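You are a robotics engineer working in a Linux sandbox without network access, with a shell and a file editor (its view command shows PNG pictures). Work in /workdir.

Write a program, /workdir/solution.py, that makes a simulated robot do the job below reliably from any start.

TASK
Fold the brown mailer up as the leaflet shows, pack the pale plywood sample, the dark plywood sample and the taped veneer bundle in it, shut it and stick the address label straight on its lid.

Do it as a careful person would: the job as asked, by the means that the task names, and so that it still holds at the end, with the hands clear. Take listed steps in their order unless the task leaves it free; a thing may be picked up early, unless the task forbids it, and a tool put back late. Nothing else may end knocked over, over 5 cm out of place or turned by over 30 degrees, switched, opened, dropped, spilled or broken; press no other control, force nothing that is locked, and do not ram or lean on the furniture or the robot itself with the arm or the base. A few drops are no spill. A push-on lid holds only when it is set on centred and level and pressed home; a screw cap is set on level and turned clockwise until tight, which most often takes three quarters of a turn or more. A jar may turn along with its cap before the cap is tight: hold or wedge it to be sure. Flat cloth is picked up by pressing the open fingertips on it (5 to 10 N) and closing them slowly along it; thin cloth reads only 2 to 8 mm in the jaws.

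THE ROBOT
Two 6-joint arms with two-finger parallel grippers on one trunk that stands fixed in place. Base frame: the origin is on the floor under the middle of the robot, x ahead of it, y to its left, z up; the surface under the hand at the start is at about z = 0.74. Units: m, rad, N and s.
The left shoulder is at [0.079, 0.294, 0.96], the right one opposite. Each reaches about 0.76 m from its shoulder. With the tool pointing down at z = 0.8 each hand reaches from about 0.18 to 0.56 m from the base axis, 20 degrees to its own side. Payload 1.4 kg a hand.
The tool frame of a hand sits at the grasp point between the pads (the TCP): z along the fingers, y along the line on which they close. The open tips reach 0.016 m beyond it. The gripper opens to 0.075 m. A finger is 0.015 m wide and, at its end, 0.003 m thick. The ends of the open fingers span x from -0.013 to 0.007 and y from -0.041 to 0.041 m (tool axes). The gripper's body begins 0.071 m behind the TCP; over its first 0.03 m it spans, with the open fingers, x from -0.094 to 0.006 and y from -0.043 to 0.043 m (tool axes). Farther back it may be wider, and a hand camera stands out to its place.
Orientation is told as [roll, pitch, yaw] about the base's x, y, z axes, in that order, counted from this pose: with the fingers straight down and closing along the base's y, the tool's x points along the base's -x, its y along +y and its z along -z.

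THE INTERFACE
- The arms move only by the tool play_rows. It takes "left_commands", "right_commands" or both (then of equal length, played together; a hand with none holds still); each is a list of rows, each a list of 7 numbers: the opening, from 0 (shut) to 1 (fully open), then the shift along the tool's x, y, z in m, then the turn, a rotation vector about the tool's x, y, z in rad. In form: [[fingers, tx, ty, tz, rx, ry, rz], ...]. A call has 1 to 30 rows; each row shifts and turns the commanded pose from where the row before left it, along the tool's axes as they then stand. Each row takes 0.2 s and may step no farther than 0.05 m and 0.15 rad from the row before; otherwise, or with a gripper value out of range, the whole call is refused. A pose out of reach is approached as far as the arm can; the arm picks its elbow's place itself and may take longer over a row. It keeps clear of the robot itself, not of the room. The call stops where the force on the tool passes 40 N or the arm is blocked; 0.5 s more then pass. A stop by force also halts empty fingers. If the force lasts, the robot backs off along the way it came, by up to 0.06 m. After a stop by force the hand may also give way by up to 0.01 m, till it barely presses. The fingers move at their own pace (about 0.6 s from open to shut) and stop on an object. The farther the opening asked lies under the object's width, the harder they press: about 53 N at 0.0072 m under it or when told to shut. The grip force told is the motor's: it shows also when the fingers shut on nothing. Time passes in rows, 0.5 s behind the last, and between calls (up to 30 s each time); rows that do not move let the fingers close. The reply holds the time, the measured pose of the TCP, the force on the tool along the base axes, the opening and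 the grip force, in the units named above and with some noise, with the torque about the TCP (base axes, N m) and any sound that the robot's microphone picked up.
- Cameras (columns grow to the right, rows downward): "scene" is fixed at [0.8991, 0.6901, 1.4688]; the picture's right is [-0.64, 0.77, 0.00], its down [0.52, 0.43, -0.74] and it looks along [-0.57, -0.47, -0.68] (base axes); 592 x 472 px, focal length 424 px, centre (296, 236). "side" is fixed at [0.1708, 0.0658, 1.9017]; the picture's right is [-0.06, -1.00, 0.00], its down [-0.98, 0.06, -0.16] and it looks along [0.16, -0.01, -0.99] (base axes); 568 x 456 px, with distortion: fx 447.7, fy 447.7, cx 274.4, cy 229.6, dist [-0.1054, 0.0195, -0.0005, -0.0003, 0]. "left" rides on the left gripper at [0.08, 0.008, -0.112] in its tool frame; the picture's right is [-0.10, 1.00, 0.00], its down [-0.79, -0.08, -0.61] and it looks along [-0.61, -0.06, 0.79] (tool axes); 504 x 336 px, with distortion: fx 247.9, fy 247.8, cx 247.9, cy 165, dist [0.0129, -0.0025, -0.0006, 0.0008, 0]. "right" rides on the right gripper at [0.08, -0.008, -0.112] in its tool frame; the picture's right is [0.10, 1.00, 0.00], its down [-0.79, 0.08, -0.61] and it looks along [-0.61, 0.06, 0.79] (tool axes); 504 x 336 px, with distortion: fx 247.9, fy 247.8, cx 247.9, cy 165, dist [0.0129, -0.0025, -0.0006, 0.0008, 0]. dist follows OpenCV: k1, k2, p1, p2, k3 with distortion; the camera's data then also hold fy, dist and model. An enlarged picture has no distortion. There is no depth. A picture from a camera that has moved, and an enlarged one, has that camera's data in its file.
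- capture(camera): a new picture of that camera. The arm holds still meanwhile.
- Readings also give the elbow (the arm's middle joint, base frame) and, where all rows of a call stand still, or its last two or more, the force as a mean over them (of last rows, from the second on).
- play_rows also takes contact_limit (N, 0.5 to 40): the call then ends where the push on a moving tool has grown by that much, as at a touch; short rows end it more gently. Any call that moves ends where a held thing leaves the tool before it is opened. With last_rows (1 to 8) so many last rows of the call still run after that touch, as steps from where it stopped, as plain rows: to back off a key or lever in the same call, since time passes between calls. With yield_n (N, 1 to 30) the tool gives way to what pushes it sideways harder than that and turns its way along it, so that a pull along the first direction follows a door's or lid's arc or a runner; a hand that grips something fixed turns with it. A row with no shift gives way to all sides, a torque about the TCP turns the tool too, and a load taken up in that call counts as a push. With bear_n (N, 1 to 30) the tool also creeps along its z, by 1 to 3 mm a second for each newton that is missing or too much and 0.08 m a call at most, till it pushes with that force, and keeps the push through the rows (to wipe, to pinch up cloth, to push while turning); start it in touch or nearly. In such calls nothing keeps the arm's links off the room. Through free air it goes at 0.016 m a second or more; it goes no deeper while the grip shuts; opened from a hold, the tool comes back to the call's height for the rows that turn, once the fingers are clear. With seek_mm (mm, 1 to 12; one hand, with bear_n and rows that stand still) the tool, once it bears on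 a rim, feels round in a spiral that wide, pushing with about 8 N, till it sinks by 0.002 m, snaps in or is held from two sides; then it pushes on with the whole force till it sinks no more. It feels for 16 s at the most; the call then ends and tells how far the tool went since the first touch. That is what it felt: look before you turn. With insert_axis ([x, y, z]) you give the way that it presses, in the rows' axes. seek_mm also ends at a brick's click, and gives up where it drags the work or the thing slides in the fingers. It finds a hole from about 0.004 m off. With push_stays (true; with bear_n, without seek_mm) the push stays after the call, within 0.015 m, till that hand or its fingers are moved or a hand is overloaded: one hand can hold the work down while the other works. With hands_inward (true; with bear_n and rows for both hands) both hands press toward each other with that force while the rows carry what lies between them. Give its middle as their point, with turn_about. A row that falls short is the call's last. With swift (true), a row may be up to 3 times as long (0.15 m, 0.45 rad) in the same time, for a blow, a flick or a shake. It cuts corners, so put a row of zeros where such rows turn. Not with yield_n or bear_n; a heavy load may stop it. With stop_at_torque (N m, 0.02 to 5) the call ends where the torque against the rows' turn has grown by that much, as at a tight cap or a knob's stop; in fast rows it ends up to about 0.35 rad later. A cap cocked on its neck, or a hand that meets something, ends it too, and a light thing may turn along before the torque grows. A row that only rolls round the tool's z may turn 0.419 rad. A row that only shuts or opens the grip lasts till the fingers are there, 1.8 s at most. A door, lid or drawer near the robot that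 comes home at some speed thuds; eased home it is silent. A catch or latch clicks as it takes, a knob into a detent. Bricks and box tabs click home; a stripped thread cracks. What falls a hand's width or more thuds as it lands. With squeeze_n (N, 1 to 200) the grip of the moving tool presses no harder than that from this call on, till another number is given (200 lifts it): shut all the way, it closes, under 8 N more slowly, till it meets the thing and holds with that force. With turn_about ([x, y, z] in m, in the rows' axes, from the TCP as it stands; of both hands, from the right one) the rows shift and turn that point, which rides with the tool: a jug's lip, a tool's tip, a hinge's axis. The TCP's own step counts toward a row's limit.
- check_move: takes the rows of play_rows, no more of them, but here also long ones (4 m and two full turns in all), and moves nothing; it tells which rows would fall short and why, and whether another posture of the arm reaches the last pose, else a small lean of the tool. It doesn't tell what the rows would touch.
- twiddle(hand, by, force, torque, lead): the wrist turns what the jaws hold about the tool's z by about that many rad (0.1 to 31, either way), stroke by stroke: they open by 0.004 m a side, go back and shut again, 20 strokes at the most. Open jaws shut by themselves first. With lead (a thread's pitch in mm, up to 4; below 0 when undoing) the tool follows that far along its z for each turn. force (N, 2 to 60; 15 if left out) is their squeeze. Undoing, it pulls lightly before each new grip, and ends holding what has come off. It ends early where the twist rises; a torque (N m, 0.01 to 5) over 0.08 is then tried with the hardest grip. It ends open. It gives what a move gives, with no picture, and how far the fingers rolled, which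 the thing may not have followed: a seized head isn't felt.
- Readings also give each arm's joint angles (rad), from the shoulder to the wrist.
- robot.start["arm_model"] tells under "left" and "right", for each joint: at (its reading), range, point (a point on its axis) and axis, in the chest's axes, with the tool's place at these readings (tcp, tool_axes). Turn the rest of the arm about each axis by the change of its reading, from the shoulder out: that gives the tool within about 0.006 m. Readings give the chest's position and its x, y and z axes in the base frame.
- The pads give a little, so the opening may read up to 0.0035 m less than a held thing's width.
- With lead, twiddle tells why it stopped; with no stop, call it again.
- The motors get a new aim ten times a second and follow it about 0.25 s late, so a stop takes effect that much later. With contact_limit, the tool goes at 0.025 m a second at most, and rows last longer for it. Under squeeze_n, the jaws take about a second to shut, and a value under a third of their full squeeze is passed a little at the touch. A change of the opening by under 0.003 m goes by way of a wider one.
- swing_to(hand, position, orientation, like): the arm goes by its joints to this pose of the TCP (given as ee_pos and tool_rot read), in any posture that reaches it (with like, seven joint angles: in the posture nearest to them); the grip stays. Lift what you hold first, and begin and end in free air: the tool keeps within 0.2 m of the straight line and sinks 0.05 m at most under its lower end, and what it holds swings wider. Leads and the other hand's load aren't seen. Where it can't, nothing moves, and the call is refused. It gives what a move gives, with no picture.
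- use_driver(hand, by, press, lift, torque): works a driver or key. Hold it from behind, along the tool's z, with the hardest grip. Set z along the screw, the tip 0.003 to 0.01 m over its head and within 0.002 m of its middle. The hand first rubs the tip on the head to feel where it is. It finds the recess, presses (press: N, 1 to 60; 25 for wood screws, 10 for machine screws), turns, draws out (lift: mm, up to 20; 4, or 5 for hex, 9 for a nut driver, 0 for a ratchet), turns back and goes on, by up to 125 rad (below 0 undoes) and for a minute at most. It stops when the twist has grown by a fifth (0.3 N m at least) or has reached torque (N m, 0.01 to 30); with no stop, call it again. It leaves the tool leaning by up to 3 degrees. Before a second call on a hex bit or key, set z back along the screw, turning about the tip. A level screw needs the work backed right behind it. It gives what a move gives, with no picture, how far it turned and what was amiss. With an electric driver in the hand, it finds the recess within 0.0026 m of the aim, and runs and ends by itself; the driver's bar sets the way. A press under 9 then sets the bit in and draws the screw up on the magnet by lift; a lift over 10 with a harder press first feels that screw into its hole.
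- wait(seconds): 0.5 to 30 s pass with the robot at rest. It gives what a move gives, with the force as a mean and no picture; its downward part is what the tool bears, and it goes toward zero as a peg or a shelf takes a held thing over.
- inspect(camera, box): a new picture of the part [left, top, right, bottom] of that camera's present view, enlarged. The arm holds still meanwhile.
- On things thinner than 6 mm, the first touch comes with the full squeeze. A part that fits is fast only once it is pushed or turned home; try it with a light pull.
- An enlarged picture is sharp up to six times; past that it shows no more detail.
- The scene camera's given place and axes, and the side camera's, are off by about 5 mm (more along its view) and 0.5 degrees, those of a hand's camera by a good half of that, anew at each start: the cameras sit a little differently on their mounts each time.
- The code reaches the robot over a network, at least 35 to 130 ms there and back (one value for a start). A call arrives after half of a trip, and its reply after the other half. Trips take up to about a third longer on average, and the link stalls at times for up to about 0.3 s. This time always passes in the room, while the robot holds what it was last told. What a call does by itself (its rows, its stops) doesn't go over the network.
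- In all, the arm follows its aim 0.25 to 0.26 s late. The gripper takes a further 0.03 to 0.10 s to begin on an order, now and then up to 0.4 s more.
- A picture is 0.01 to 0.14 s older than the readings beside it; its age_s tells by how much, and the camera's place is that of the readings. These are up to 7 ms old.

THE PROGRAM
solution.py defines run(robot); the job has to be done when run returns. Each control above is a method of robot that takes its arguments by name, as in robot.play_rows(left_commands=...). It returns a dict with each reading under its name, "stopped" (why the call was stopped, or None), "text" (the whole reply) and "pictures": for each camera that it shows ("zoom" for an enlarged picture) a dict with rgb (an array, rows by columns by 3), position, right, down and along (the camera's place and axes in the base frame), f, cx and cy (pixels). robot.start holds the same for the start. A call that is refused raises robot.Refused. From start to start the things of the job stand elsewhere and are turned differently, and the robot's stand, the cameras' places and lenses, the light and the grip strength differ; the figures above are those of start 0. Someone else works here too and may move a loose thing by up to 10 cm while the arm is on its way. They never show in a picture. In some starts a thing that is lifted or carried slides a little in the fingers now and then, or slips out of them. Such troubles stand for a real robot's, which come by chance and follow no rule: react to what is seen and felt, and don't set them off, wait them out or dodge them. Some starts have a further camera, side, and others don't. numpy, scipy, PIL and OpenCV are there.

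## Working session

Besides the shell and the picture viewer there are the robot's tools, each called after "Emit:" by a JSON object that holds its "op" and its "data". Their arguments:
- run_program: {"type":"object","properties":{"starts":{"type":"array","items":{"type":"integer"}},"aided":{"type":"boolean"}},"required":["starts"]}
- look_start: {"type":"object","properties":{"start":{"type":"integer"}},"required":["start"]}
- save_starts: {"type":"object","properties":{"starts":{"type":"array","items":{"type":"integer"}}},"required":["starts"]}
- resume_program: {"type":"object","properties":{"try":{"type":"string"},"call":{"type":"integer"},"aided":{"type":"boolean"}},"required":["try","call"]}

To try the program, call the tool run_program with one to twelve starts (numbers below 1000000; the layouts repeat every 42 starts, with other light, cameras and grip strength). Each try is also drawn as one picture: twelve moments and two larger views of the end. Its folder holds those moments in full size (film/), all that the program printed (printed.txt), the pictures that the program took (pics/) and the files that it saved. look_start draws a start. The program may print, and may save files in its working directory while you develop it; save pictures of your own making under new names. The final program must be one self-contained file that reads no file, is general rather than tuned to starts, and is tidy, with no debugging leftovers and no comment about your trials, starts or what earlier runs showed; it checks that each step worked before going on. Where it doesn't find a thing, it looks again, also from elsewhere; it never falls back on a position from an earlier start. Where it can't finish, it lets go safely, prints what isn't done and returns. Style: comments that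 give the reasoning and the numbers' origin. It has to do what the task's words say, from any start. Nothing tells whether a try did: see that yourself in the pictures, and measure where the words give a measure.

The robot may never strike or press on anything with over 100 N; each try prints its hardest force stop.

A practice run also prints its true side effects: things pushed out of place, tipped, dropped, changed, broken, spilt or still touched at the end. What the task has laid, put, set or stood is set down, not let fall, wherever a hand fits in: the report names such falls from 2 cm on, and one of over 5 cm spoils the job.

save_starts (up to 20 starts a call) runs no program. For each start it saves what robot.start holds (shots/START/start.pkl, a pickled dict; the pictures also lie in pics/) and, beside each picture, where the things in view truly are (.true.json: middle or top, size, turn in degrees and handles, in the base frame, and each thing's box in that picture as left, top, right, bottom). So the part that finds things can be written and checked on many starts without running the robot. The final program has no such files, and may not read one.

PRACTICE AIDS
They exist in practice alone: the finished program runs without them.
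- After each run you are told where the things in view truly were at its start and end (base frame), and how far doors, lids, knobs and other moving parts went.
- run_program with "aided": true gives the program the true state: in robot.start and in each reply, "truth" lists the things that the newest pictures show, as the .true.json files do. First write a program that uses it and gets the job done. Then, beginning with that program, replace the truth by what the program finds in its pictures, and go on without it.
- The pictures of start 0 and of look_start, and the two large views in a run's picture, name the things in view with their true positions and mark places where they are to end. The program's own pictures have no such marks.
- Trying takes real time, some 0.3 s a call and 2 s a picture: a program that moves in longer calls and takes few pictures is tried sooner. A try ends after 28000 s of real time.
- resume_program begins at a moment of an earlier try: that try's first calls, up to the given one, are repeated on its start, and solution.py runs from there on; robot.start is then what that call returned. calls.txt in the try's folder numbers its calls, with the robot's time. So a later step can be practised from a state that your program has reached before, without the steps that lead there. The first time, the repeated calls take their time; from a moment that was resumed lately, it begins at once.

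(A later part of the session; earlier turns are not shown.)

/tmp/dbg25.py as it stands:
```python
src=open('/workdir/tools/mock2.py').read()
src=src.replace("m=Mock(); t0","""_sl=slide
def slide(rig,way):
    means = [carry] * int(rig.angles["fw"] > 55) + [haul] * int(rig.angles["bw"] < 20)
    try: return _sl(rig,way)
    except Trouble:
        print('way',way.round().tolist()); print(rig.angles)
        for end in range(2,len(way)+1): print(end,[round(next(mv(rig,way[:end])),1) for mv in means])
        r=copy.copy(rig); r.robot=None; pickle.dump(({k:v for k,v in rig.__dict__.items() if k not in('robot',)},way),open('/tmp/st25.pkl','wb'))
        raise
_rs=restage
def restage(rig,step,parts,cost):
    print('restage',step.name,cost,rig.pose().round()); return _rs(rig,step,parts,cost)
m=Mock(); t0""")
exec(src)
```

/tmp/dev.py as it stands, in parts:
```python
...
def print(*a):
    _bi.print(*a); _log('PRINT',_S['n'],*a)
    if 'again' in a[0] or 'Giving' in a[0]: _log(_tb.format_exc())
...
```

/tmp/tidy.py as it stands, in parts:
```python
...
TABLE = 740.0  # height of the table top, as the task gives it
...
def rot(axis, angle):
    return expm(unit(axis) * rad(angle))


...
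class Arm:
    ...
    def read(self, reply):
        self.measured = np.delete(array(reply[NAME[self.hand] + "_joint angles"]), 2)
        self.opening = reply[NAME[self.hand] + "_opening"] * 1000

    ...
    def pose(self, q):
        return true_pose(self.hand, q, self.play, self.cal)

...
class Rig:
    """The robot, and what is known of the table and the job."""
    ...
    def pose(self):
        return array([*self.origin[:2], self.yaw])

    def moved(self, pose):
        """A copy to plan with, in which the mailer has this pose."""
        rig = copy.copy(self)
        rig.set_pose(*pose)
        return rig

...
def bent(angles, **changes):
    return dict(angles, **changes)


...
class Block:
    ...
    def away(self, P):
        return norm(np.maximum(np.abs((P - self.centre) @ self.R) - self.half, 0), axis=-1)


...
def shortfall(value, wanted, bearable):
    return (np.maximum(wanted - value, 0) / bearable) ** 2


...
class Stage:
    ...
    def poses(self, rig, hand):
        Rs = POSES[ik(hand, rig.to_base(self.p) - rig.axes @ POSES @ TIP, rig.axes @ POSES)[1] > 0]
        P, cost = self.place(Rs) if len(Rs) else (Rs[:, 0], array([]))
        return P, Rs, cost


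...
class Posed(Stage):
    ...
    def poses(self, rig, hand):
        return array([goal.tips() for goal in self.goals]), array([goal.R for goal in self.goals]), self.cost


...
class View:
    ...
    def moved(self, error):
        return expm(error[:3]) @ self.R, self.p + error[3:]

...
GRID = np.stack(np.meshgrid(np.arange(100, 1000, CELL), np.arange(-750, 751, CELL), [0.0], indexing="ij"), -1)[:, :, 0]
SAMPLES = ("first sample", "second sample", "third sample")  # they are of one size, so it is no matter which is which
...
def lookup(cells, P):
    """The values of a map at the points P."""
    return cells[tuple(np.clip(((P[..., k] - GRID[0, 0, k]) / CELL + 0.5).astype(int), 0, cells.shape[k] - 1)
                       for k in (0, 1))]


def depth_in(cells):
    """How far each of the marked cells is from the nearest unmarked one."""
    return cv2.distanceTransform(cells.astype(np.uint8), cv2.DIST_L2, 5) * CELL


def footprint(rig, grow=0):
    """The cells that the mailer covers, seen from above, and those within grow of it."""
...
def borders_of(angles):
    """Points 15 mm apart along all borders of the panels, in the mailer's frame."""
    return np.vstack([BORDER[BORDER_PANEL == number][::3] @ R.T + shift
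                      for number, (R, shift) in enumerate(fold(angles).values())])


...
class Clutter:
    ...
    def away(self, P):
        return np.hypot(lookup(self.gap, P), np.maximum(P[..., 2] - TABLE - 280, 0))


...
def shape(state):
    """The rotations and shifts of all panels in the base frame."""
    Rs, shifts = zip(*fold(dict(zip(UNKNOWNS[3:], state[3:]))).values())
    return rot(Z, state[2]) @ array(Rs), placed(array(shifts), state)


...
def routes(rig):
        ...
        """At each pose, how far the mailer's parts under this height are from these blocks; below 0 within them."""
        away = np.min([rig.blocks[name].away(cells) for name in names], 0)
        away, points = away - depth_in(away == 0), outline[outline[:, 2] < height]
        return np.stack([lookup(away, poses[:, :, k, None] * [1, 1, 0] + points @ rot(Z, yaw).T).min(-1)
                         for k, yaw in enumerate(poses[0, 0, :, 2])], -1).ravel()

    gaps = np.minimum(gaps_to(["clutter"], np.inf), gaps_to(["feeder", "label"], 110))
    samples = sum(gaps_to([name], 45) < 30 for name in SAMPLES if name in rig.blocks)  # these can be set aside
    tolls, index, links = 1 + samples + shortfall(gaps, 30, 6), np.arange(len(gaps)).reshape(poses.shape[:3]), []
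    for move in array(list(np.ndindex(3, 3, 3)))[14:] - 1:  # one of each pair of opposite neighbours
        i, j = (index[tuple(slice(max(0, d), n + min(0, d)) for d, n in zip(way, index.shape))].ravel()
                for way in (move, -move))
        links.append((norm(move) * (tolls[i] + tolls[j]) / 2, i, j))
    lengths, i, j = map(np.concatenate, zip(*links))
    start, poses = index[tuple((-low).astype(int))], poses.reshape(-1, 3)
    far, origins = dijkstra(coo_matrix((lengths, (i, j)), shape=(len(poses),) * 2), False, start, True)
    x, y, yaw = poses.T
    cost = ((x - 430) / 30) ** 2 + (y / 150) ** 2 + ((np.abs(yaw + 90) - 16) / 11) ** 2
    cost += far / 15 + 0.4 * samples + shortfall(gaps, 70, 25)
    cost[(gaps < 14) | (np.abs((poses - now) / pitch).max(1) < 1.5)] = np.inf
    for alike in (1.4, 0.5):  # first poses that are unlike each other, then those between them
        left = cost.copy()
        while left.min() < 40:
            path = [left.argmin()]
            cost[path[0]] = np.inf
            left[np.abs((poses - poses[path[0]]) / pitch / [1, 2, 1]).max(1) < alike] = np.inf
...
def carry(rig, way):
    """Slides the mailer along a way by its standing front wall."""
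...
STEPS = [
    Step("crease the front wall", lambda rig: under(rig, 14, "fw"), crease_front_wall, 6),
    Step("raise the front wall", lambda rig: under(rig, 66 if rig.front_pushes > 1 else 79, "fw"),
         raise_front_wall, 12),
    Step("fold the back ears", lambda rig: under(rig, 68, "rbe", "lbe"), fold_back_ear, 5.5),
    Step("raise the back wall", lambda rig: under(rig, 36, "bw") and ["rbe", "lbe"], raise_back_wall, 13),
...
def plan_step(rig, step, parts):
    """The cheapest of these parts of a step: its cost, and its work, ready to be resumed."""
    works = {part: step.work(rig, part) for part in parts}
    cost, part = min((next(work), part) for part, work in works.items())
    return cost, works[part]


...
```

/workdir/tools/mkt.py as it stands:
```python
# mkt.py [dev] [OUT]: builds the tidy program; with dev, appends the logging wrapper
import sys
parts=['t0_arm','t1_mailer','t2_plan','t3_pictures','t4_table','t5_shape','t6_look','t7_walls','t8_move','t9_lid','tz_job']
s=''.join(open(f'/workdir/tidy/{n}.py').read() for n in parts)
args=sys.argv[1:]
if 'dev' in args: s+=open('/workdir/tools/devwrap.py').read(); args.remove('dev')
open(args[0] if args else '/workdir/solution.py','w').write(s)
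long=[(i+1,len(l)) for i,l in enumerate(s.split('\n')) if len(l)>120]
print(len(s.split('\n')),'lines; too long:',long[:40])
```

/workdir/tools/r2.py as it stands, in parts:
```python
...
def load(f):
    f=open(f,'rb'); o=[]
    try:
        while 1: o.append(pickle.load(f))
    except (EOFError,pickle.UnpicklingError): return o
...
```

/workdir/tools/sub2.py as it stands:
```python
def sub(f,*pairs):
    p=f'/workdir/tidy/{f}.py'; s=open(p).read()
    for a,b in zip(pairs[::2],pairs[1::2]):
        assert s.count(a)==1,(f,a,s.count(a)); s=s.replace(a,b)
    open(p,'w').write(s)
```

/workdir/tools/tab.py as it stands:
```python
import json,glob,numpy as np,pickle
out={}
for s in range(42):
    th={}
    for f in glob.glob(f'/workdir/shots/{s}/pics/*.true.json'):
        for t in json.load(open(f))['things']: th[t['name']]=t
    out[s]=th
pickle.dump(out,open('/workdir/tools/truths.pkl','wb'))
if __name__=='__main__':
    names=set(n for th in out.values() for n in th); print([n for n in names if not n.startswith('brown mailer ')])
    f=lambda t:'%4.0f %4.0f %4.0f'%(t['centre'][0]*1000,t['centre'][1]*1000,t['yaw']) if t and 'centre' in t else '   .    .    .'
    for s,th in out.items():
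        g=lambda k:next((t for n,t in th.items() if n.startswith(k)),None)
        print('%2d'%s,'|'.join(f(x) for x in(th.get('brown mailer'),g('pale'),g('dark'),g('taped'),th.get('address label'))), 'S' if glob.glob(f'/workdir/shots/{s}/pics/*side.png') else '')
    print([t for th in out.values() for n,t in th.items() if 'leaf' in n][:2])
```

```bash
cd /workdir; cat tidy/t2_plan.py
```

```text
# ======================================================================================================================
# Room for the hands
# ======================================================================================================================

# An arm is a set of balls, sized after the task's figures for the gripper and its camera.
# A finger: x and z in the tool frame and the radius, which is half its thickness there.
FINGER = array([(x, z, radius) for z, radius, xs in (
    (6, 2, (5, -9)), (-4, 2.7, (4, -7, -16)), (-14, 3.7, (3, -10, -22)), (-27, 6.3, (1, -14, -28)),
    (-41, 9.5, (-2, -20, -36)), (-55, 11.5, (-5, -28, -52, -76))) for x in xs])
# The gripper's slide, its motor and the camera on its stalk: x, y, z and radius.
BODY = array([(x, y, -76, 14) for x in (-80, -56, -32, -8) for y in (-31, 0, 31)]
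             + [(-44, 0, z, 32) for z in (-108, -140, -172)]
             + [(82, 0, -114, 22), (50, 0, -121, 12), (20, 0, -125, 12)], float)
WRIST_MOTOR = array([[45], [68]])  # mm along the fifth axis
ON_FOREARM, ON_UPPER_ARM = np.linspace(0, 1, 6)[:, None], array([[0.5], [0.75]])  # shares of these links
RADIUS = np.r_[FINGER[:, 2], FINGER[:, 2], BODY[:, 3], [34] * 2, [38] * 8].astype(np.float32)
BEHIND = TIP[2] - np.r_[FINGER[:, 1], FINGER[:, 1], BODY[:, 2], [-180] * 2, [-250] * 8]  # how far behind the tips
BULK = BEHIND > 50
# The clearance that each ball wants. The tips are known best; the rest may be turned by 6 degrees about them.
WANTED = np.clip(0.11 * BEHIND, 1, 20).astype(np.float32)
# The shut fingers (x, y, z, radius): all of them, and their ends with the very tips.
SHUT = array([(x, side * radius, z, radius) for x, z, radius in FINGER for side in (1, -1)])
ENDS = array([(x, side * radius, z, radius) for x, z, radius in [(5, 13.5, 1.4), (-2, 13.5, 1.4), *FINGER[:14]]
              for side in (1, -1)], np.float32)


def balls(hand, q, jaws):
    """The centres of the balls in the base frame, for joint angles q[..., 6]."""
    p, R, points, axes = fk(hand, q)
    fingers = [np.c_[FINGER[:, 0], side * (jaws / 2 + FINGER[:, 2]), FINGER[:, 1]] for side in (1, -1)]
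    upper, elbow, lower, wrist = (points[..., i:i + 1, :] for i in (1, 2, 3, 4))
    return np.concatenate([p[..., None, :] + np.vstack([*fingers, BODY[:, :3]]) @ np.swapaxes(R, -1, -2),
                           wrist - hand * WRIST_MOTOR * axes[..., 4:5, :],
                           elbow + ON_FOREARM * (lower - elbow),
                           upper + ON_UPPER_ARM * (elbow - upper)], -2).astype(np.float32)


class Block:
    """An upright box in the base frame, given by its centre, its yaw and half its sides."""

    def __init__(self, centre, yaw, half):
        self.centre, self.half = array(centre, np.float32), array(half, np.float32)
        self.R = rot(Z, yaw).astype(np.float32)

    def away(self, P):
        return norm(np.maximum(np.abs((P - self.centre) @ self.R) - self.half, 0), axis=-1)


def half_planes(outline):
    """The outward normals of an outline's convex hull, and how far each side is from the origin."""
    hull = cv2.convexHull(array(outline, np.float32))[:, 0]
    sides = np.roll(hull, -1, 0) - hull
    normals = sides[:, ::-1] * [1, -1] / norm(sides, axis=1)[:, None]
    return normals.astype(np.float32), (normals * hull).sum(1).astype(np.float32)


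HULLS = {name: half_planes(panel[3]) for name, panel in PANELS.items()}
CHEST = Block([0, 0, 885], 0, [180, 420, 60])  # the plate that the arms stand on


def distances(rig, P, angles):
    """How far the points P are from the table, from each block and from each panel."""
    found = {"table": P[..., 2] - TABLE, **{name: block.away(P) for name, block in rig.blocks.items()}}
    columns = P.reshape(-1, 3).T
    for name, (R, shift) in fold(angles).items():
        normals, reach = HULLS[name]
        planes = rig.axes @ R @ np.c_[np.r_[normals.T, [0 * reach]], Z]  # the panel's sides, then its middle plane
        levels = rig.to_base(shift) @ planes + [*reach, 1.5]
        beyond = planes.T.astype(np.float32) @ columns - levels.astype(np.float32)[:, None]
        found[name] = (np.sqrt(np.maximum(beyond[:-1].max(0), 0) ** 2 + beyond[-1] ** 2) - 1.5).reshape(P.shape[:-1])
    return found


def room(rig, B, angles, touch=(), wanted=WANTED):
    """The least clearance of each set of balls B, as a share of what is wanted.

    touch maps the name of a panel or block to the length of the fingers' ends that may touch it.
    """
    gaps = distances(rig, B, angles)
    for name in gaps.keys() & touch:
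        gaps[name][..., BEHIND < touch[name]] = 999
    return ((np.minimum.reduce(list(gaps.values())) - RADIUS) / wanted).min(-1)


def off_chest(hand, q, jaws):
    """Like room, for the robot's chest. The robot guards that by its own readings, so q is as read."""
    return ((CHEST.away(balls(hand, q, jaws)) - RADIUS) / WANTED)[..., BEHIND < 200].min(-1)


def apart(B, other, part=BULK):
    """The gap between each arm B[k] and the other arm."""
    if not B.size:
        return np.zeros(B.shape[:-2])
    B, other = B[..., part, :], other[part]
    squares = (B * B).sum(-1)[..., None] + (other * other).sum(-1) - 2 * B @ other.T
    return (np.sqrt(np.maximum(squares, 0)) - RADIUS[part, None] - RADIUS[part]).min((-1, -2))


# Costs are squares of "what is missing / what can be borne", so that 1 is a mild fault and 10 a real risk.

def shortfall(value, wanted, bearable):
    return (np.maximum(wanted - value, 0) / bearable) ** 2


def cramp(share):
    """The cost of having this share of the wanted clearance."""
    return np.where(share < 0.3, np.inf, shortfall(share, 1.3, 0.5))


def crowd(gap):
    """The cost of this gap between the arms. The robot guards the commanded poses, which lead by centimetres."""
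    return np.where(gap < 25, np.inf, shortfall(gap, 70, 25))


def rate(rig, hand, P, Rs, jaws, angles, touch=()):
    """Joint angles, balls and cost of poses with the finger tips at P; the cost is infinite where the arm can't be."""
    cal = rig.arm[hand].cal
    Rs = rig.axes @ Rs
    Q, margin = ik(hand, rig.origin + P @ rig.axes.T - Rs @ TIP - cal[SHIFT], Rs)
    readings = Q - cal[ZEROS]
    margin = deg(np.minimum(to_limits(readings), margin + 0.05))
    B, cost = np.zeros((len(Q), len(RADIUS), 3), np.float32), np.full(len(Q), np.inf)
    ok = margin > 4
    if ok.any():  # pressing takes the wrist's command up to 18 degrees beyond its posture
        B[ok] = balls(hand, Q[ok], jaws) + cal[SHIFT].astype(np.float32)
        cost[ok] = cramp(room(rig, B[ok], angles, touch)) + shortfall(margin[ok], 18, 10)
    near_chest = (cost < np.inf) & (B[:, BEHIND < 200, 0].min(-1, initial=999) < 250)
    if near_chest.any():
        cost[near_chest] += cramp(off_chest(hand, readings[near_chest], jaws))
    return Q, B, cost


def rate_goals(rig, hand, goals, angles, touch=()):
    P, Rs = array([goal.tips() for goal in goals]), array([goal.R for goal in goals])
    return rate(rig, hand, P, Rs, goals[0].jaws, angles, touch)


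def rate_ways(rig, hand, ways, cost, touches):
    """Adds to the cost of each way, which is a list of goals; touches tells for each moment what may be touched."""
    cost = array(cost, float)
    for goals, touch in zip(zip(*ways), touches):
        cost = cost + rate_goals(rig, hand, goals, rig.angles, touch)[2]
    return cost


# ======================================================================================================================
# Planning a step: a list of stages, the poses that a hand may have at each, and the cheapest chain of them
# ======================================================================================================================

# Tool axes that point anywhere from down to nearly level, some 12 degrees apart.
POSES = array([aim(tilt, azimuth, roll) for tilt in range(0, 85, 12)
               for azimuth in np.arange(0, 360, 360 / max(1, round(30 * np.sin(rad(tilt)))))
               for roll in range(0, 360, 15)])


class Stage:
    """The shut finger tips are at p, in any of the POSES, while the creases have these angles.

    liking gives a further cost for tool axes. A fresh stage needn't be near the one before.
    """

    jaws = 0
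    fresh = False

    def __init__(self, p, angles, touch=(), liking=None):
        self.p, self.angles, self.touch, self.liking = array(p, float), angles, touch, liking

    def place(self, Rs):
        """The place of the tips and the further cost, for each of these tool axes."""
        return self.p + 0 * Rs[:, 0], self.liking(Rs) if self.liking else np.zeros(len(Rs))

    def poses(self, rig, hand):
        Rs = POSES[ik(hand, rig.to_base(self.p) - rig.axes @ POSES @ TIP, rig.axes @ POSES)[1] > 0]
        P, cost = self.place(Rs) if len(Rs) else (Rs[:, 0], array([]))
        return P, Rs, cost


class Contact(Stage):
    """The shut fingers lie against a panel's outer face at its point x, y, or gap short of it.

    They may touch with their flank, as long as that keeps the tips within 13 mm of the face.
    """

    def __init__(self, name, x, y, angles, gap=0):
        self.R, shift = fold(angles)[name]
        self.name, self.spot, self.normal, self.gap = name, array([x, y, 0]), self.R[:, 2], gap
        super().__init__(self.R @ self.spot + shift, angles, {name: 60})

    def standoff(self, Rs):
        """How far the tips are from the face when the fingers touch it."""
        P = (self.spot + (ENDS[:, :3] - TIP) @ np.swapaxes(self.R.T @ Rs, 1, 2)).astype(np.float32).reshape(-1, 3)
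        radii = np.tile(ENDS[:, 3], len(Rs))
        normals, reach = HULLS[self.name]
        over_panel = (normals @ P[:, :2].T - reach[:, None]).max(0) < radii
        return np.where(over_panel, P[:, 2] + radii, 0).reshape(len(Rs), -1).max(1, initial=0)

    def place(self, Rs):
        off = self.standoff(Rs)
        return self.p - (off + self.gap)[:, None] * self.normal, np.where(off < 13, shortfall(4, off, 3.9), np.inf)


class Posed(Stage):
    """A stage of a step that has a few fixed ways of being done; there is a goal and a cost for each way."""

    def __init__(self, goals, angles, touch=(), cost=0):
        super().__init__(goals[0].p, angles, touch)
        self.goals, self.jaws, self.cost = goals, goals[0].jaws, cost + np.zeros(len(goals))

    def poses(self, rig, hand):
        return array([goal.tips() for goal in self.goals]), array([goal.R for goal in self.goals]), self.cost


class Plan:
    """The hand that works and its goal at each stage, and the goal with which the other hand holds the mailer."""

    def __init__(self, cost=np.inf, hand=None, stages=(), goals=(), holder=None):
        self.cost, self.hand, self.stages, self.goals, self.holder = cost, hand, stages, goals, holder


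def choices(rig, hand, stages):
    """For each stage: this hand's 400 best goals, their balls and cost, and the cost of coming from each goal before.

    None if the hand has no goal at some stage.
    """
    found, before = [], None
    for stage in stages:
        P, Rs, liking = stage.poses(rig, hand)
        index = np.flatnonzero(liking < np.inf)
        Q, B, cost = rate(rig, hand, P[index], Rs[index], stage.jaws, stage.angles, stage.touch)
        cost += liking[index]
        best = np.argsort(cost)[:min(400, (cost < np.inf).sum())]
        if not len(best):
            return None
        index, wrists = index[best], Q[best, 3:]
        goals = [stage.goals[i] if isinstance(stage, Posed) else Goal(P[i], Rs[i]) for i in index]
        if before is None:
            moves = None
        elif stage.fresh:
            moves = np.zeros((len(before[0]), len(index)))
        else:
            if isinstance(stage, Posed):  # the hand keeps to one way
                moves = np.where(before[0][:, None] == index, 0, np.inf)
            else:  # it turns little between stages, since its tips would slip on the card
                turn = deg(np.arccos(np.clip((before[1].reshape(-1, 9) @ Rs[index].reshape(-1, 9).T - 1) / 2, -1, 1)))
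                moves = np.where(turn < 33, turn / 30 + (turn / 25) ** 2, np.inf)
            swing = np.abs(before[2][:, None] - wrists).max(-1)  # the wrist mustn't flip on the way
            moves += np.where(swing < 1.2, shortfall(0.4, swing, 0.25), np.inf)
        found.append((goals, B[best], cost[best], moves))
        before = index, Rs[index], wrists
    return found


def chain(options, other=None):
    """The cheapest way through the choices (Viterbi), clear of the other arm's balls: its cost and its goals."""
    total, origins = None, []
    for _, B, cost, moves in options:
        if moves is not None:
            arrivals = total[:, None] + moves
            origins.append(arrivals.argmin(0))
            cost = cost + arrivals.min(0)
        total = cost.copy()
        if other is not None:
            ok = total < np.inf
            total[ok] += crowd(apart(B[ok], other))
    way = [total.argmin()]
    for origin in origins[::-1]:
        way.append(origin[way[-1]])
    return total.min(), [option[0][i] for option, i in zip(options, way[::-1])]


def plan_solo(rig, stages):
    """The best plan for one hand alone."""
    best = Plan()
    for hand in NAME:
        options = choices(rig, hand, stages)
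        if options:
            cost, goals = chain(options)
            if cost < best.cost:
                best = Plan(cost, hand, stages, goals)
    return best


def plan_team(rig, stages, holds, best=Plan()):
    """The best plan in which the other hand holds the mailer, which is too light to stay put; or else `best`.

    holds(rig, hand, stages) lists the ways to hold as (cost, goal, balls), the cheapest first.
    """
    for hand in NAME:
        options = choices(rig, hand, stages)
        unhindered = chain(options)[0] if options else np.inf
        if unhindered >= best.cost:
            continue
        for hold_cost, holder, B in holds(rig, -hand, stages):
            if hold_cost + unhindered >= best.cost:
                break
            cost, goals = chain(options, B)
            if hold_cost + cost < best.cost:
                best = Plan(hold_cost + cost, hand, stages, goals, holder)
    return best


def all_angles(stages):
    return list({str(stage.angles): stage.angles for stage in stages}.values())


# Where the open finger tips may press on the base (3 mm of card and half a tip), and how they may lean.
SPOTS = array([(x, y, 4.5) for x in (-66, -44, -22, 0, 22, 44, 66) for y in (-44, -22, 0, 22, 33, 44)])
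LEANS = array([aim(tilt, azimuth, roll) for tilt in (0, 14, 26, 36, 46, 52) for azimuth in range(0, 360, 15)
               for roll in (0, 180) if tilt or not roll])


def by_pressing(liking):
    """Holds in which the parted finger tips press on the base; liking(P, jaws) is the cost of places and openings."""
    def holds(rig, hand, stages):
        states = sorted(all_angles(stages), key=lambda angles: -sum(angles.values()))
        # A folded ear may swing 20 degrees farther in.
        states.append({name: a + 20 * (name[1:] in ("fe", "be") and a > 45) for name, a in states[0].items()})
        worker = array([rig.to_base(stage.p) for stage in stages], np.float32)
        P, Rs = np.repeat(SPOTS, len(LEANS), 0), np.tile(LEANS, (len(SPOTS), 1, 1))
        found = []
        for jaws in (40, 56, 72):
            _, B, cost = rate(rig, hand, P, Rs, jaws, states[0], {"base": 20})
            cost += liking(P, jaws) + (1 + Rs[:, 2, 2]) * 8
            ok = np.flatnonzero(cost < np.inf)
            to_worker = (norm(B[ok][:, BULK, None] - worker, axis=-1).min(-1) - RADIUS[BULK]).min(-1)
            cost[ok] += shortfall(to_worker, 110, 25)
            ok = ok[np.argsort(cost[ok])[:500]]
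            worst = np.max([cramp(room(rig, B[ok], angles, {"base": 20})) for angles in states], 0)
            found += [(cost[i] + 2 * w, Goal(P[i], Rs[i], jaws), B[i]) for i, w in zip(ok, worst) if w < np.inf]
        unlike = []
        for press in sorted(found, key=lambda press: press[0]):
            if all(np.abs(press[2] - other[2])[BEHIND < 200].max() > 45 for other in unlike):
                unlike.append(press)
            if len(unlike) == 40:
                break
        return unlike

    return holds


class Handle:
    """A grip from above on the front wall or a back ear, by which its wall is set to the angles `up`.

    The grip is at the panel's point x, y; the hand leans in the panel's plane and has its camera on this side.
    """

    def __init__(self, name, up, x, y, lean, camera):
        self.name, self.up, self.x, self.y, self.lean, self.camera = name, up, x, y, lean, camera
        self.wall = "fw" if name == "fw" else "bw"

    def goal(self, angles, jaws=0, back=0, force=(0, 0, 0)):
        outward = -1 if self.name == "fw" else 1
        panel, shift = fold(angles)[self.name]
        R = rot(panel[:, 2], np.sign(self.x) * self.lean) @ frame(-outward * panel[:, 1], self.camera * panel[:, 0])
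        goal = Goal(panel @ [self.x, outward * self.y, 1.5] + shift - back * R[:, 2], R, jaws, force)
        goal.handle = self
        return goal

    def eased(self, angles):
        """Three sets of angles through which the wall is let back to where it will rest."""
        top = bent(angles, **self.up)
        if self.name == "fw":
            return [bent(top, fw=min(top["fw"], max(angles["fw"], 87)))] * 3
        return [bent(top, bw=a) for a in np.linspace(top["bw"], max(angles["bw"], sprung(top["bw"])), 3)]

    def path(self, angles, jaws=3):
        """Pairs of goal and angles: above the grip, at it, up with the wall in steps of 18 degrees, and twice away."""
        count = int(abs(self.up[self.wall] - angles[self.wall]) / 18) + 1
        first, *rising = [bent(angles, **{k: angles[k] + (a - angles[k]) * i / count for k, a in self.up.items()})
                          for i in range(count + 1)]
        return ([(self.goal(first, 28, back), first) for back in (55, 0)]
                + [(self.goal(state, jaws), state) for state in rising]
                + [(self.goal(state, 28, 55), state) for state in self.eased(angles)[::2]])


def handle_stages(angles, name, up):
    """The stages of taking a handle. Grips are some 25 mm below the upper edge, and upright hands are liked best."""
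    if name == "fw":
        spots = [(x, 98, abs(x) / 40 - 0.8) for x in (-62, -32, 32, 62)]
        leans, upright = range(-50, 51, 10), 0
    else:
        spots = [(sign_of(name) * x, y, cost) for x, y, cost in ((132, 98, 0), (142, 96, 0.2), (143, 83, 0.5))]
        leans, upright = range(-130, 31, 5), (angles["bw"] + up["bw"]) / 2 - 90
    paths, costs = zip(*[(Handle(name, up, x, y, lean, camera).path(angles), cost + ((lean - upright) / 40) ** 2)
                         for x, y, cost in spots for lean in leans for camera in (1, -1) if abs(lean - upright) < 60])
    return [Posed([path[i][0] for path in paths], state, {name: 60}, array(costs) / len(paths[0]))
            for i, (_, state) in enumerate(paths[0])]


def by_handle(name, up):
    """Holds in which a hand grips a Handle."""
    def holds(rig, hand, stages):
        own = handle_stages(rig.angles, name, up)
        rated = [rate_goals(rig, hand, stage.goals, stage.angles, stage.touch) for stage in own]
        worst = np.max([cost for _, _, cost in rated], 0)
        ok = np.flatnonzero(worst < np.inf)
        if not len(ok):
            return []
        _, B, cost = rated[-3]  # with the wall up
        for angles in all_angles(stages):
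            cost[ok] = np.maximum(cost[ok], cramp(room(rig, B[ok], bent(angles, **up), {name: 60})))
        cost += worst + own[0].cost * len(own)
        return [(cost[i], own[-3].goals[i], B[i]) for i in np.argsort(cost)[:30] if cost[i] < np.inf]

    return holds


def front_up(angle=87):
    """The front wall as a handle. Beyond 88 degrees the lower edges of its ears jam on the base."""
    return "fw", {"fw": angle, "tilt": 0}


def back_up(ear, angle):
    """A folded back ear as a handle for the back wall."""
    return ear, {"bw": angle, ear: 88}


# ======================================================================================================================
# Travelling through free air
# ======================================================================================================================

def travel(rig, hand, goal, jaws=None, load=0):
    """Takes a hand to a goal or posture: straight by the joints if that is clear, else by one or two other postures.

    load is the radius of what the hand carries.
    """
    arm, other = rig.arm[hand], rig.balls(-hand)
    jaws = arm.jaws if jaws is None else jaws
    start, end = arm.q, rig.solve(hand, goal)[0] if isinstance(goal, Goal) else goal
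    shares = np.linspace(0, 1, 17)[1:-1, None]
    random = np.random.default_rng(0)

    def clearance(Q):
        widest = max(jaws, arm.jaws)
        B = arm.balls_at(Q, widest)
        least = np.minimum.reduce([room(rig, B, rig.angles, wanted=np.maximum(WANTED, for_tips)),
                                   off_chest(hand, Q, widest), (apart(B, other, BEHIND > 15) - 10) / 45])
        if load:
            p, R, _, _ = fk(hand, Q + arm.cal[ZEROS])
            gaps = distances(rig, (p + R @ TIP + arm.cal[SHIFT]).astype(np.float32), rig.angles)
            least = np.minimum(least, (np.minimum.reduce(list(gaps.values())) - load) / 10)
        return least

    def is_clear(q0, q1, at_q0=2, at_q1=2):
        """Near an end that has less room than is enough, the way only has to gain room as it leaves that end."""
        gain = enough * 2.5 * np.abs(q1 - q0).max(-1)
        needed = np.minimum(np.minimum(at_q0 - 0.1 + shares * gain, at_q1 - 0.1 + (1 - shares) * gain), enough)
        return (clearance(q0 + shares[..., None] * (q1 - q0)) >= needed).all(0)

    def detour():
        """Random postures round the straight way, mostly above it; the shortest clear way through them."""
        V = start + random.random((500, 1)) * (end - start)
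        V = V + random.normal(0, 1, (500, 6)) * random.uniform(0.1, 0.7, (500, 1)) - [0, 0.2, 0.2, 0, 0, 0]
        V = np.clip(V, LIMITS[:, 0] + 0.1, LIMITS[:, 1] - 0.1)
        V = V[clearance(V) > enough][:160]
        firsts, lasts = np.flatnonzero(is_clear(start, V, at_start)), np.flatnonzero(is_clear(V, end, 2, at_end))
        pairs = sorted((norm(start - V[i]) + norm(V[i] - V[j]) + norm(V[j] - end) + 0.3 * (i != j), i, j)
                       for i in firsts for j in lasts)
        return next(([V[i], V[j], end] for _, i, j in pairs[:150] if i == j or is_clear(V[[i]], V[[j]])[0]), None)

    # A moving arm cuts corners, so even its tips want 9 mm. Less room is taken only where there is no more.
    for enough, for_tips in [(2.6, 9)] * rig.wary + [(1.6, 9), (1.1, 9), (0.7, 9), (0.7, 1)]:
        at_start, at_end = clearance(array([start, end]))
        way = [end] if is_clear(start[None], end[None], at_start, at_end)[0] else detour()
        if way:
            break
    else:
        raise Blocked(f"the {NAME[hand]} hand finds no clear way")
    rig.go_by_joints({hand: way}, jaws)
    if arm.astray or np.abs(arm.measured - arm.q).max() > 0.025:  # twice what friction leaves
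        rig.anchor(hand)


def in_turn(rig):
    """The order in which the hands leave: the upper one first, but before that an arm in the other's parking place."""
    return sorted(NAME, key=lambda hand: (apart(balls(hand, WATCH, 75), rig.balls(-hand), BEHIND > 15) < 80,
                                          -rig.at(hand)[2]))


def park(rig, *hands):
    """Takes the hands to where their cameras watch the mailer."""
    for hand in hands or in_turn(rig):
        arm = rig.arm[hand]
        if np.abs(arm.q - WATCH).max() > 0.001:
            travel(rig, hand, WATCH, 0 if rig.label_plan and hand == RIGHT else 75)
        if arm.astray or np.abs(arm.measured - arm.q).max() > 0.02:
            rig.anchor(hand)


def make_room_for(rig, hand):
    """The other hand gets out of the way of one that works alone."""
    if np.abs(rig.arm[-hand].q - AWAY).max() > 0.001:
        travel(rig, -hand, AWAY, 75)


def backed(rig, hand, goal, far):
    """The goal drawn back along the fingers, or more upward and homeward where the arm can't follow that."""
    home = rig.axes.T @ unit((shoulder(hand) - rig.origin) * [1, 1, 0])
    back = -goal.R[:, 2]
    ways = [goal.by(*far * unit(direction)) for direction in (back, Z + back, Z, Z + 0.5 * home, Z + home)]
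    return max(ways, key=lambda way: min(0.05, rig.solve(hand, way)[1]))
```

```bash
cd /workdir; export OMP_NUM_THREADS=1; cat > /tmp/d2.py <<'E'
import pickle
exec(compile(open('/tmp/tidy.py').read(),'/tmp/tidy.py','exec'))
d,way=pickle.load(open('/tmp/st25.pkl','rb'))
rig=Rig.__new__(Rig); rig.__dict__.update(d)
print(rig.pose(),{k:v.round() for k,v in rig.things.items()})
c=rig.blocks['clutter']
img=np.dstack([np.clip(c.away(GRID+(TABLE+10)*Z)*4,0,255)]*3).astype(np.uint8)
img[c.table==0]=(img[c.table==0]*0.5+array([0,0,100])).astype(np.uint8)
for n in ('feeder','label'): img[rig.blocks[n].away(GRID+(TABLE+10)*Z)==0]=(255,0,0)
img[footprint(rig)]=(0,160,0)
print(GRID.shape,GRID[0,0],GRID[-1,-1])
cv2.imwrite('/workdir/view/l25.png',cv2.resize(img[::-1,::-1],None,fx=3,fy=3,interpolation=cv2.INTER_NEAREST))
for yaw in (-69,-81,-93,-105,-117,-129):
  print('yaw',yaw)
  for x in (346,326,306,286):
    print(x,[round(next(carry(rig.moved(array([x,y,yaw])),array([[x,y,yaw]]*2)))) if next(carry(rig.moved(array([x,y,yaw])),array([[x,y,yaw]]*2)))<99 else 99 for y in range(269,-100,-40)])
E
time python3 /tmp/d2.py
```

```text
[292.66666667 109.         -83.        ] {'first sample': array([ 331.,  592., -117.]), 'second sample': array([480., 610.,   0.]), 'third sample': array([ 380., -450.,   60.]), 'label': array([ 502., -124.,  -98.])}
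(180, 301, 3) [ 100. -750.    0.] [995. 750.   0.]
yaw -69
346 [0, 0, 0, 0, 0, 0, 0, 0, 0, 0]
326 [0, 0, 0, 0, 0, 0, 0, 0, 0, 0]
306 [0, 0, 0, 0, 0, 0, 0, 0, 0, 0]
286 [1, 1, 1, 1, 1, 2, 2, 1, 1, 1]
yaw -81
346 [0, 0, 0, 0, 0, 0, 0, 0, 0, 0]
326 [0, 0, 0, 0, 0, 0, 0, 0, 0, 0]
306 [0, 0, 0, 0, 0, 0, 0, 0, 0, 0]
286 [3, 3, 3, 3, 3, 4, 99, 99, 4, 3]
yaw -93
346 [0, 0, 0, 0, 0, 0, 0, 0, 0, 0]
326 [0, 0, 0, 0, 0, 0, 0, 0, 0, 0]
306 [0, 0, 0, 0, 0, 0, 0, 0, 0, 0]
286 [99, 99, 99, 99, 99, 99, 99, 99, 99, 99]
yaw -105
346 [0, 0, 0, 0, 0, 0, 0, 0, 0, 0]
326 [0, 0, 0, 0, 0, 0, 0, 0, 0, 0]
306 [0, 0, 0, 0, 0, 0, 0, 0, 0, 0]
286 [1, 1, 1, 1, 1, 1, 2, 3, 2, 1]
yaw -117
346 [0, 0, 0, 0, 0, 0, 0, 0, 0, 0]
326 [0, 0, 0, 0, 0, 0, 0, 0, 0, 0]
306 [0, 0, 0, 0, 0, 0, 0, 0, 0, 0]
286 [0, 0, 0, 0, 0, 0, 0, 0, 1, 1]
yaw -129
346 [0, 0, 0, 0, 0, 0, 0, 0, 0, 0]
326 [0, 0, 0, 0, 0, 0, 0, 0, 0, 0]
306 [0, 0, 0, 0, 0, 0, 0, 0, 0, 0]
286 [0, 0, 0, 0, 0, 0, 0, 0, 0, 0]
real	0m13.727s
user	0m13.567s
sys	0m0.064s
```

View /workdir/view/l25.png

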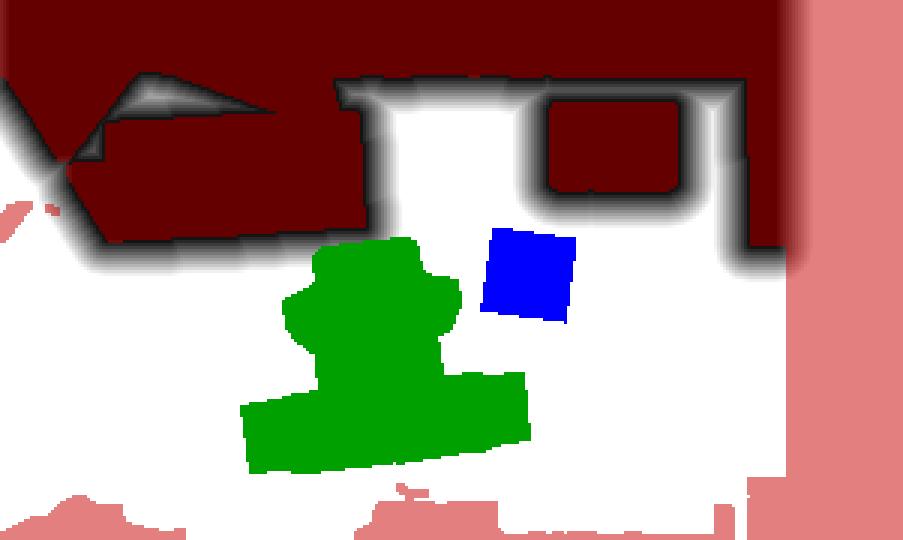

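```bash
cd /workdir; export OMP_NUM_THREADS=1; cat > /tmp/e.py <<'E'
exec(open('/workdir/tools/sub2.py').read())
sub('t8_move','''    tolls, index, links = 1 + samples + shortfall(gaps, 30, 6), np.arange(len(gaps)).reshape(poses.shape[:3]), []
''','''    x, y, yaw = poses.reshape(-1, 3).T
    tolls, index, links = 1 + samples + shortfall(gaps, 30, 6), np.arange(len(gaps)).reshape(poses.shape[:3]), []
    if rig.angles["fw"] > 55:  # the hand that holds the front wall has to stay 60 mm off the robot's chest
        tolls += shortfall(x + 63 * np.sin(rad(yaw)) + 30 * np.abs(np.cos(rad(yaw))), 240, 3)
''','''    x, y, yaw = poses.T
    cost = (''','''    cost = (''')
E
python3 /tmp/e.py; python3 tools/mkt.py /tmp/tidy.py; python3 tools/tab.py | head -50; time V=1 timeout 280 python3 /tmp/dbg25.py 25 2>&1 | tail -40
```

```text
3505 lines; too long: []
['taped veneer bundle', 'dark plywood sample', 'pale plywood sample', 'address label', 'label feeder', 'brown mailer']
 0  357   -1  -69| 334  464   77| 476  330 -155| 260 -249   -9| 382 -344 -123 S
 1  419  118  160| 266  405  127| 612  439 -114| 430 -291   15| 573 -235  -53 S
 2  379  147 -125| 293  505 -111| 538  403  -56| 368 -260 -161| 535 -213  -81 S
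 3  421   58 -110| 432  393   18| 627  249 -138| 456 -226  -31| 426 -408  -64 S
 4  322   89 -105| 249  470 -109| 434  461   38| 294 -247  131| 515 -251  -56 S
 5  513   90  146| 330  344  159| 494  380   36| 368 -365  -10| 641 -166  -98 S
 6  470  152 -179| 347  494  139| 550  467 -157| 325 -322  160| 508 -250  -90 S
 7  424   28 -119| 392  307 -126| 581  372  -15| 296 -358   31| 477 -392  -64 S
 8  394   18 -116| 363  293  120| 526  448  -57| 430 -428 -118| 669 -284 -123 S
 9  363   85 -106| 385  454  -71| 550  417   68| 307 -278 -157| 565 -176 -102 S
10  422   69 -116| 555  474  -95| 396  352  -44| 351 -317 -124| 471 -249  -61 S
11  336  -10  -92| 466  264  -44| 421  385  136| 285 -457 -121| 626 -303  -61 S
12  464  131  142| 321  402  -47| 572  336   -5| 361 -330  126| 457 -356  -89 S
13  280  -18  -83| 406  333  -50| 543  229   99| 294 -392  -75| 451 -303 -112 S
14  287  -62  -71| 492  390  -93| 471  195    1| 291 -387  174| 592 -343  -86 S
15  394   10    7| 293  371 -122| 447  566  -81| 345 -226   78| 501 -243  -60 S
16  417  142  -86| 272  410   69| 561  489   60| 397 -286  -95| 509 -187  -59 S
17  489  141 -143| 435  449  -74| 585  423 -165| 525 -383    1| 482 -224 -110 S
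18  462   66 -137| 341  290  161| 512  419  102| 358 -394   90| 450 -347  -86 S
19  394  101  -97| 274  355   22| 553  445   86| 285 -291   17| 512 -312 -116 S
20  269  174 -113| 396  525   65| 500  340   -9| 394 -124  -63| 546 -133  -97 S
21  424   69  -72| 517  344   96| 635  337  -38| 514 -280   65| 656 -276  -59 S
22  444   91 -112| 376  432   25| 536  424 -114| 258 -342  106| 585 -187 -123 S
23  284   49 -114| 318  443   36| 554  274  118| 416 -386  -14| 549 -256  -78 S
24  424  -46 -108| 482  287 -141| 630  301  179| 507 -392  119| 647 -325 -116 S
25  266  229  -39| 331  592 -117| 196  486  -12| 218 -209  174| 502 -124  -98 S
26  309  -35  -75| 278  283  102| 490  361 -178| 321 -379   32| 575 -262  -92 S
27  468   27 -175| 270  331 -107| 537  278   23| 292 -281 -153| 477 -439  -93 S
28  438  194  -93| 326  511  -67| 652  427    8| 468 -326 -120| 581 -182  -60 S
29  262   95 -110| 288  401  -74| 466  379  120| 237 -254  -91| 322 -273 -112 S
30  461   12  -22| 334  434   51| 468  540  116| 289 -188   86| 515 -213  -90 S
31  429 -107   30| 576  291   19| 434  364 -161| 237 -396  115| 458 -350  -90 S
32  336  119  -87| 442  438  152| 565  319  164| 364 -212  -52| 628 -209  -66 S
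33  448   -4 -111| 435  232   64| 637  325  -10| 499 -497   51| 698 -405 -107 S
34  357  -35  -83| 359  307  -39| 562  408   16| 282 -348 -132| 428 -327  -82 S
35  456  -53  -78| 347  272   39| 585  223 -144| 402 -358  -40| 566 -344  -60 S
36  371   99 -104| 333  433  -43| 543  417 -156| 353 -234  -15| 456 -265  -88 S
37  433   22  -87| 467  347 -161| 479  536  110| 360 -363 -102| 640 -236  -53 S
38  398 -119  -22| 291  197 -165| 462  261  -63| 296 -363   57| 458 -380 -111 S
39  461  -16 -127| 386  362   89| 608  298  158| 370 -400   21| 594 -389 -123 S
40  327   81  -78| 358  541   92| 473  360  101| 621  -62  174| 385 -252  -86 S
41  462  -21  -88| 571  234  124| 401  331    1| 371 -337   48| 660 -330  -74 S
[]
Traceback (most recent call last):
  File "<string>", line 49, in perform
  File "/tmp/tidy.py", line 3443, in perform
    raise Trouble(f"the arms find no way to {step.name}")
Trouble: the arms find no way to roll the sides in
restage crease the front wall inf [266. 229. -39.]
crease the front wall ['fw'] [ 306.  269. -129.] 145
raise the front wall ['fw'] [ 306.  269. -129.] 192
fold the back ears ['rbe', 'lbe'] [ 306.  269. -129.] 240
restage fold the back ears inf [ 306.  269. -129.]
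fold the back ears ['lbe'] [306.  49. -69.] 354
restage raise the back wall 30.544894919572545 [306.  49. -69.]
restage raise the back wall 25.68631852525171 [326. 169. -45.]
raise the back wall ['rbe', 'lbe'] [326. 169. -45.] 408
restage raise the back wall 23.318068744933218 [326. 169. -45.]
raise the back wall ['rbe', 'lbe'] [326. 169. -45.] 443
restage raise the back wall inf [326. 169. -45.]
restage raise the back wall 29.208276462813608 [326.  69. -75.]
raise the back wall ['rbe', 'lbe'] [326.  69. -75.] 496
restage raise the back wall inf [326.  69. -75.]
restage raise the back wall 18.323183067758166 [ 326.  209. -105.]
raise the back wall ['rbe', 'lbe'] [ 326.  209. -105.] 552
fold the front ears ['rfe', 'lfe'] [ 326.  209. -105.] 586
restage fold the front ears 6.734976774013859 [ 326.  209. -105.]
fold the front ears ['rfe'] [346. 109. -81.] 640
raise the sides ['row', 'low'] [346. 109. -81.] 673
raise the sides ['low'] [346. 109. -81.] 705
restage roll the sides in inf [346. 109. -81.]
Trying again: the arms find no way to roll the sides in.
FAIL ['roll the sides in']
start 25 time 710 cpu 266 calls 415
real	4m26.405s
user	4m24.294s
sys	0m1.315s
```

```bash
cd /workdir; export OMP_NUM_THREADS=1; cat > /tmp/d3.py <<'E'
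import pickle
exec(compile(open('/tmp/tidy.py').read(),'/tmp/tidy.py','exec'))
d,way=pickle.load(open('/tmp/st25.pkl','rb'))
rig=Rig.__new__(Rig); rig.__dict__.update(d)
rig.blocks={k:v for k,v in rig.blocks.items() if k not in SAMPLES}
rig.angles=bent(rig.angles,fw=87,bw=43,rfe=80,lfe=80,row=26,low=26)
outline, cells = borders_of(rig.angles), GRID + (TABLE + 10) * Z
def amap(names):
    away = np.min([rig.blocks[name].away(cells) for name in names], 0); return away - depth_in(away == 0)
A,Bm=amap(['clutter']),amap(['feeder','label'])
step=[s for s in STEPS if s.work is roll_side][0]
for yaw in range(-156,-20,12):
  for x in range(300,501,25):
    row=[]
    for y in range(390,-101,-35):
        P=array([x,y,0])+outline@rot(Z,yaw).T
        g=min(lookup(A,P).min(),lookup(Bm,P[outline[:,2]<110]).min())
        if g<10: row.append('   .'); continue
        c=plan_step(rig.moved(array([x,y,yaw])),step,['row','low'])[0]
        row.append('   X' if c>99 else '%4d'%c)
    if any(r!='   .' for r in row): print(yaw,x,''.join(row),flush=True)
E
(nice -n 19 python3 /tmp/d3.py > /tmp/d3.out 2>&1 &) ; python3 tools/mkt.py dev; python3 tools/undef.py /tmp/tidy.py; sleep 20; cat /tmp/d3.out
```

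```text
3551 lines; too long: [(3526, 148), (3532, 152), (3533, 281), (3534, 126), (3542, 156)]
unused {'rig', 'hand'} ['Posed', 'poses']
unused {'angle'} ['Push', '<lambda>']
unused globals ['__builtins__', '__doc__', 'run']
-156 300    X   X   X   X   X   X   X   X   X   X   .   .   .   .   .
-156 325    X   X   X   X   X   X   X   X   X   .   .   .   .   .   .
-156 350    X   X   X   X   X   X   X   X   X   .   .   .   .   .   .
-156 375    .   .   .   X   X   X   X   X   X   X   .   .   .   .   .
-144 300    X   X   X   X   X   X   X   X   X   X   .   .   .   .   .
-144 325    X   X   X   X   X   X   X   X   X   X   .   .   .   .   .
-144 350    X   X   X   X   X   X   X   X   X   X   .   .   .   .   .
-144 375    X   X   X   X   X   X   X   X   X   X   X   .   .   .   .
-144 400    .   .   .   .   .   .   .   .   X   X   .   .   .   .   .
-132 300    X   X   X   X   X   X   X   X   X   X   X   .   .   .   .
-132 325    X   X   X   X   X   X   X   X   X   X   X   X   .   .   .
-132 350    X   X   X   X   X   X   X   X   X   X   X   X   .   .   .
-132 375    .   X   X   X   X   X   X   X   X   X   X   .   .   .   .
-120 300    X   X   X   X   X   X   X   X   X   X   X   X   X   .   .
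```

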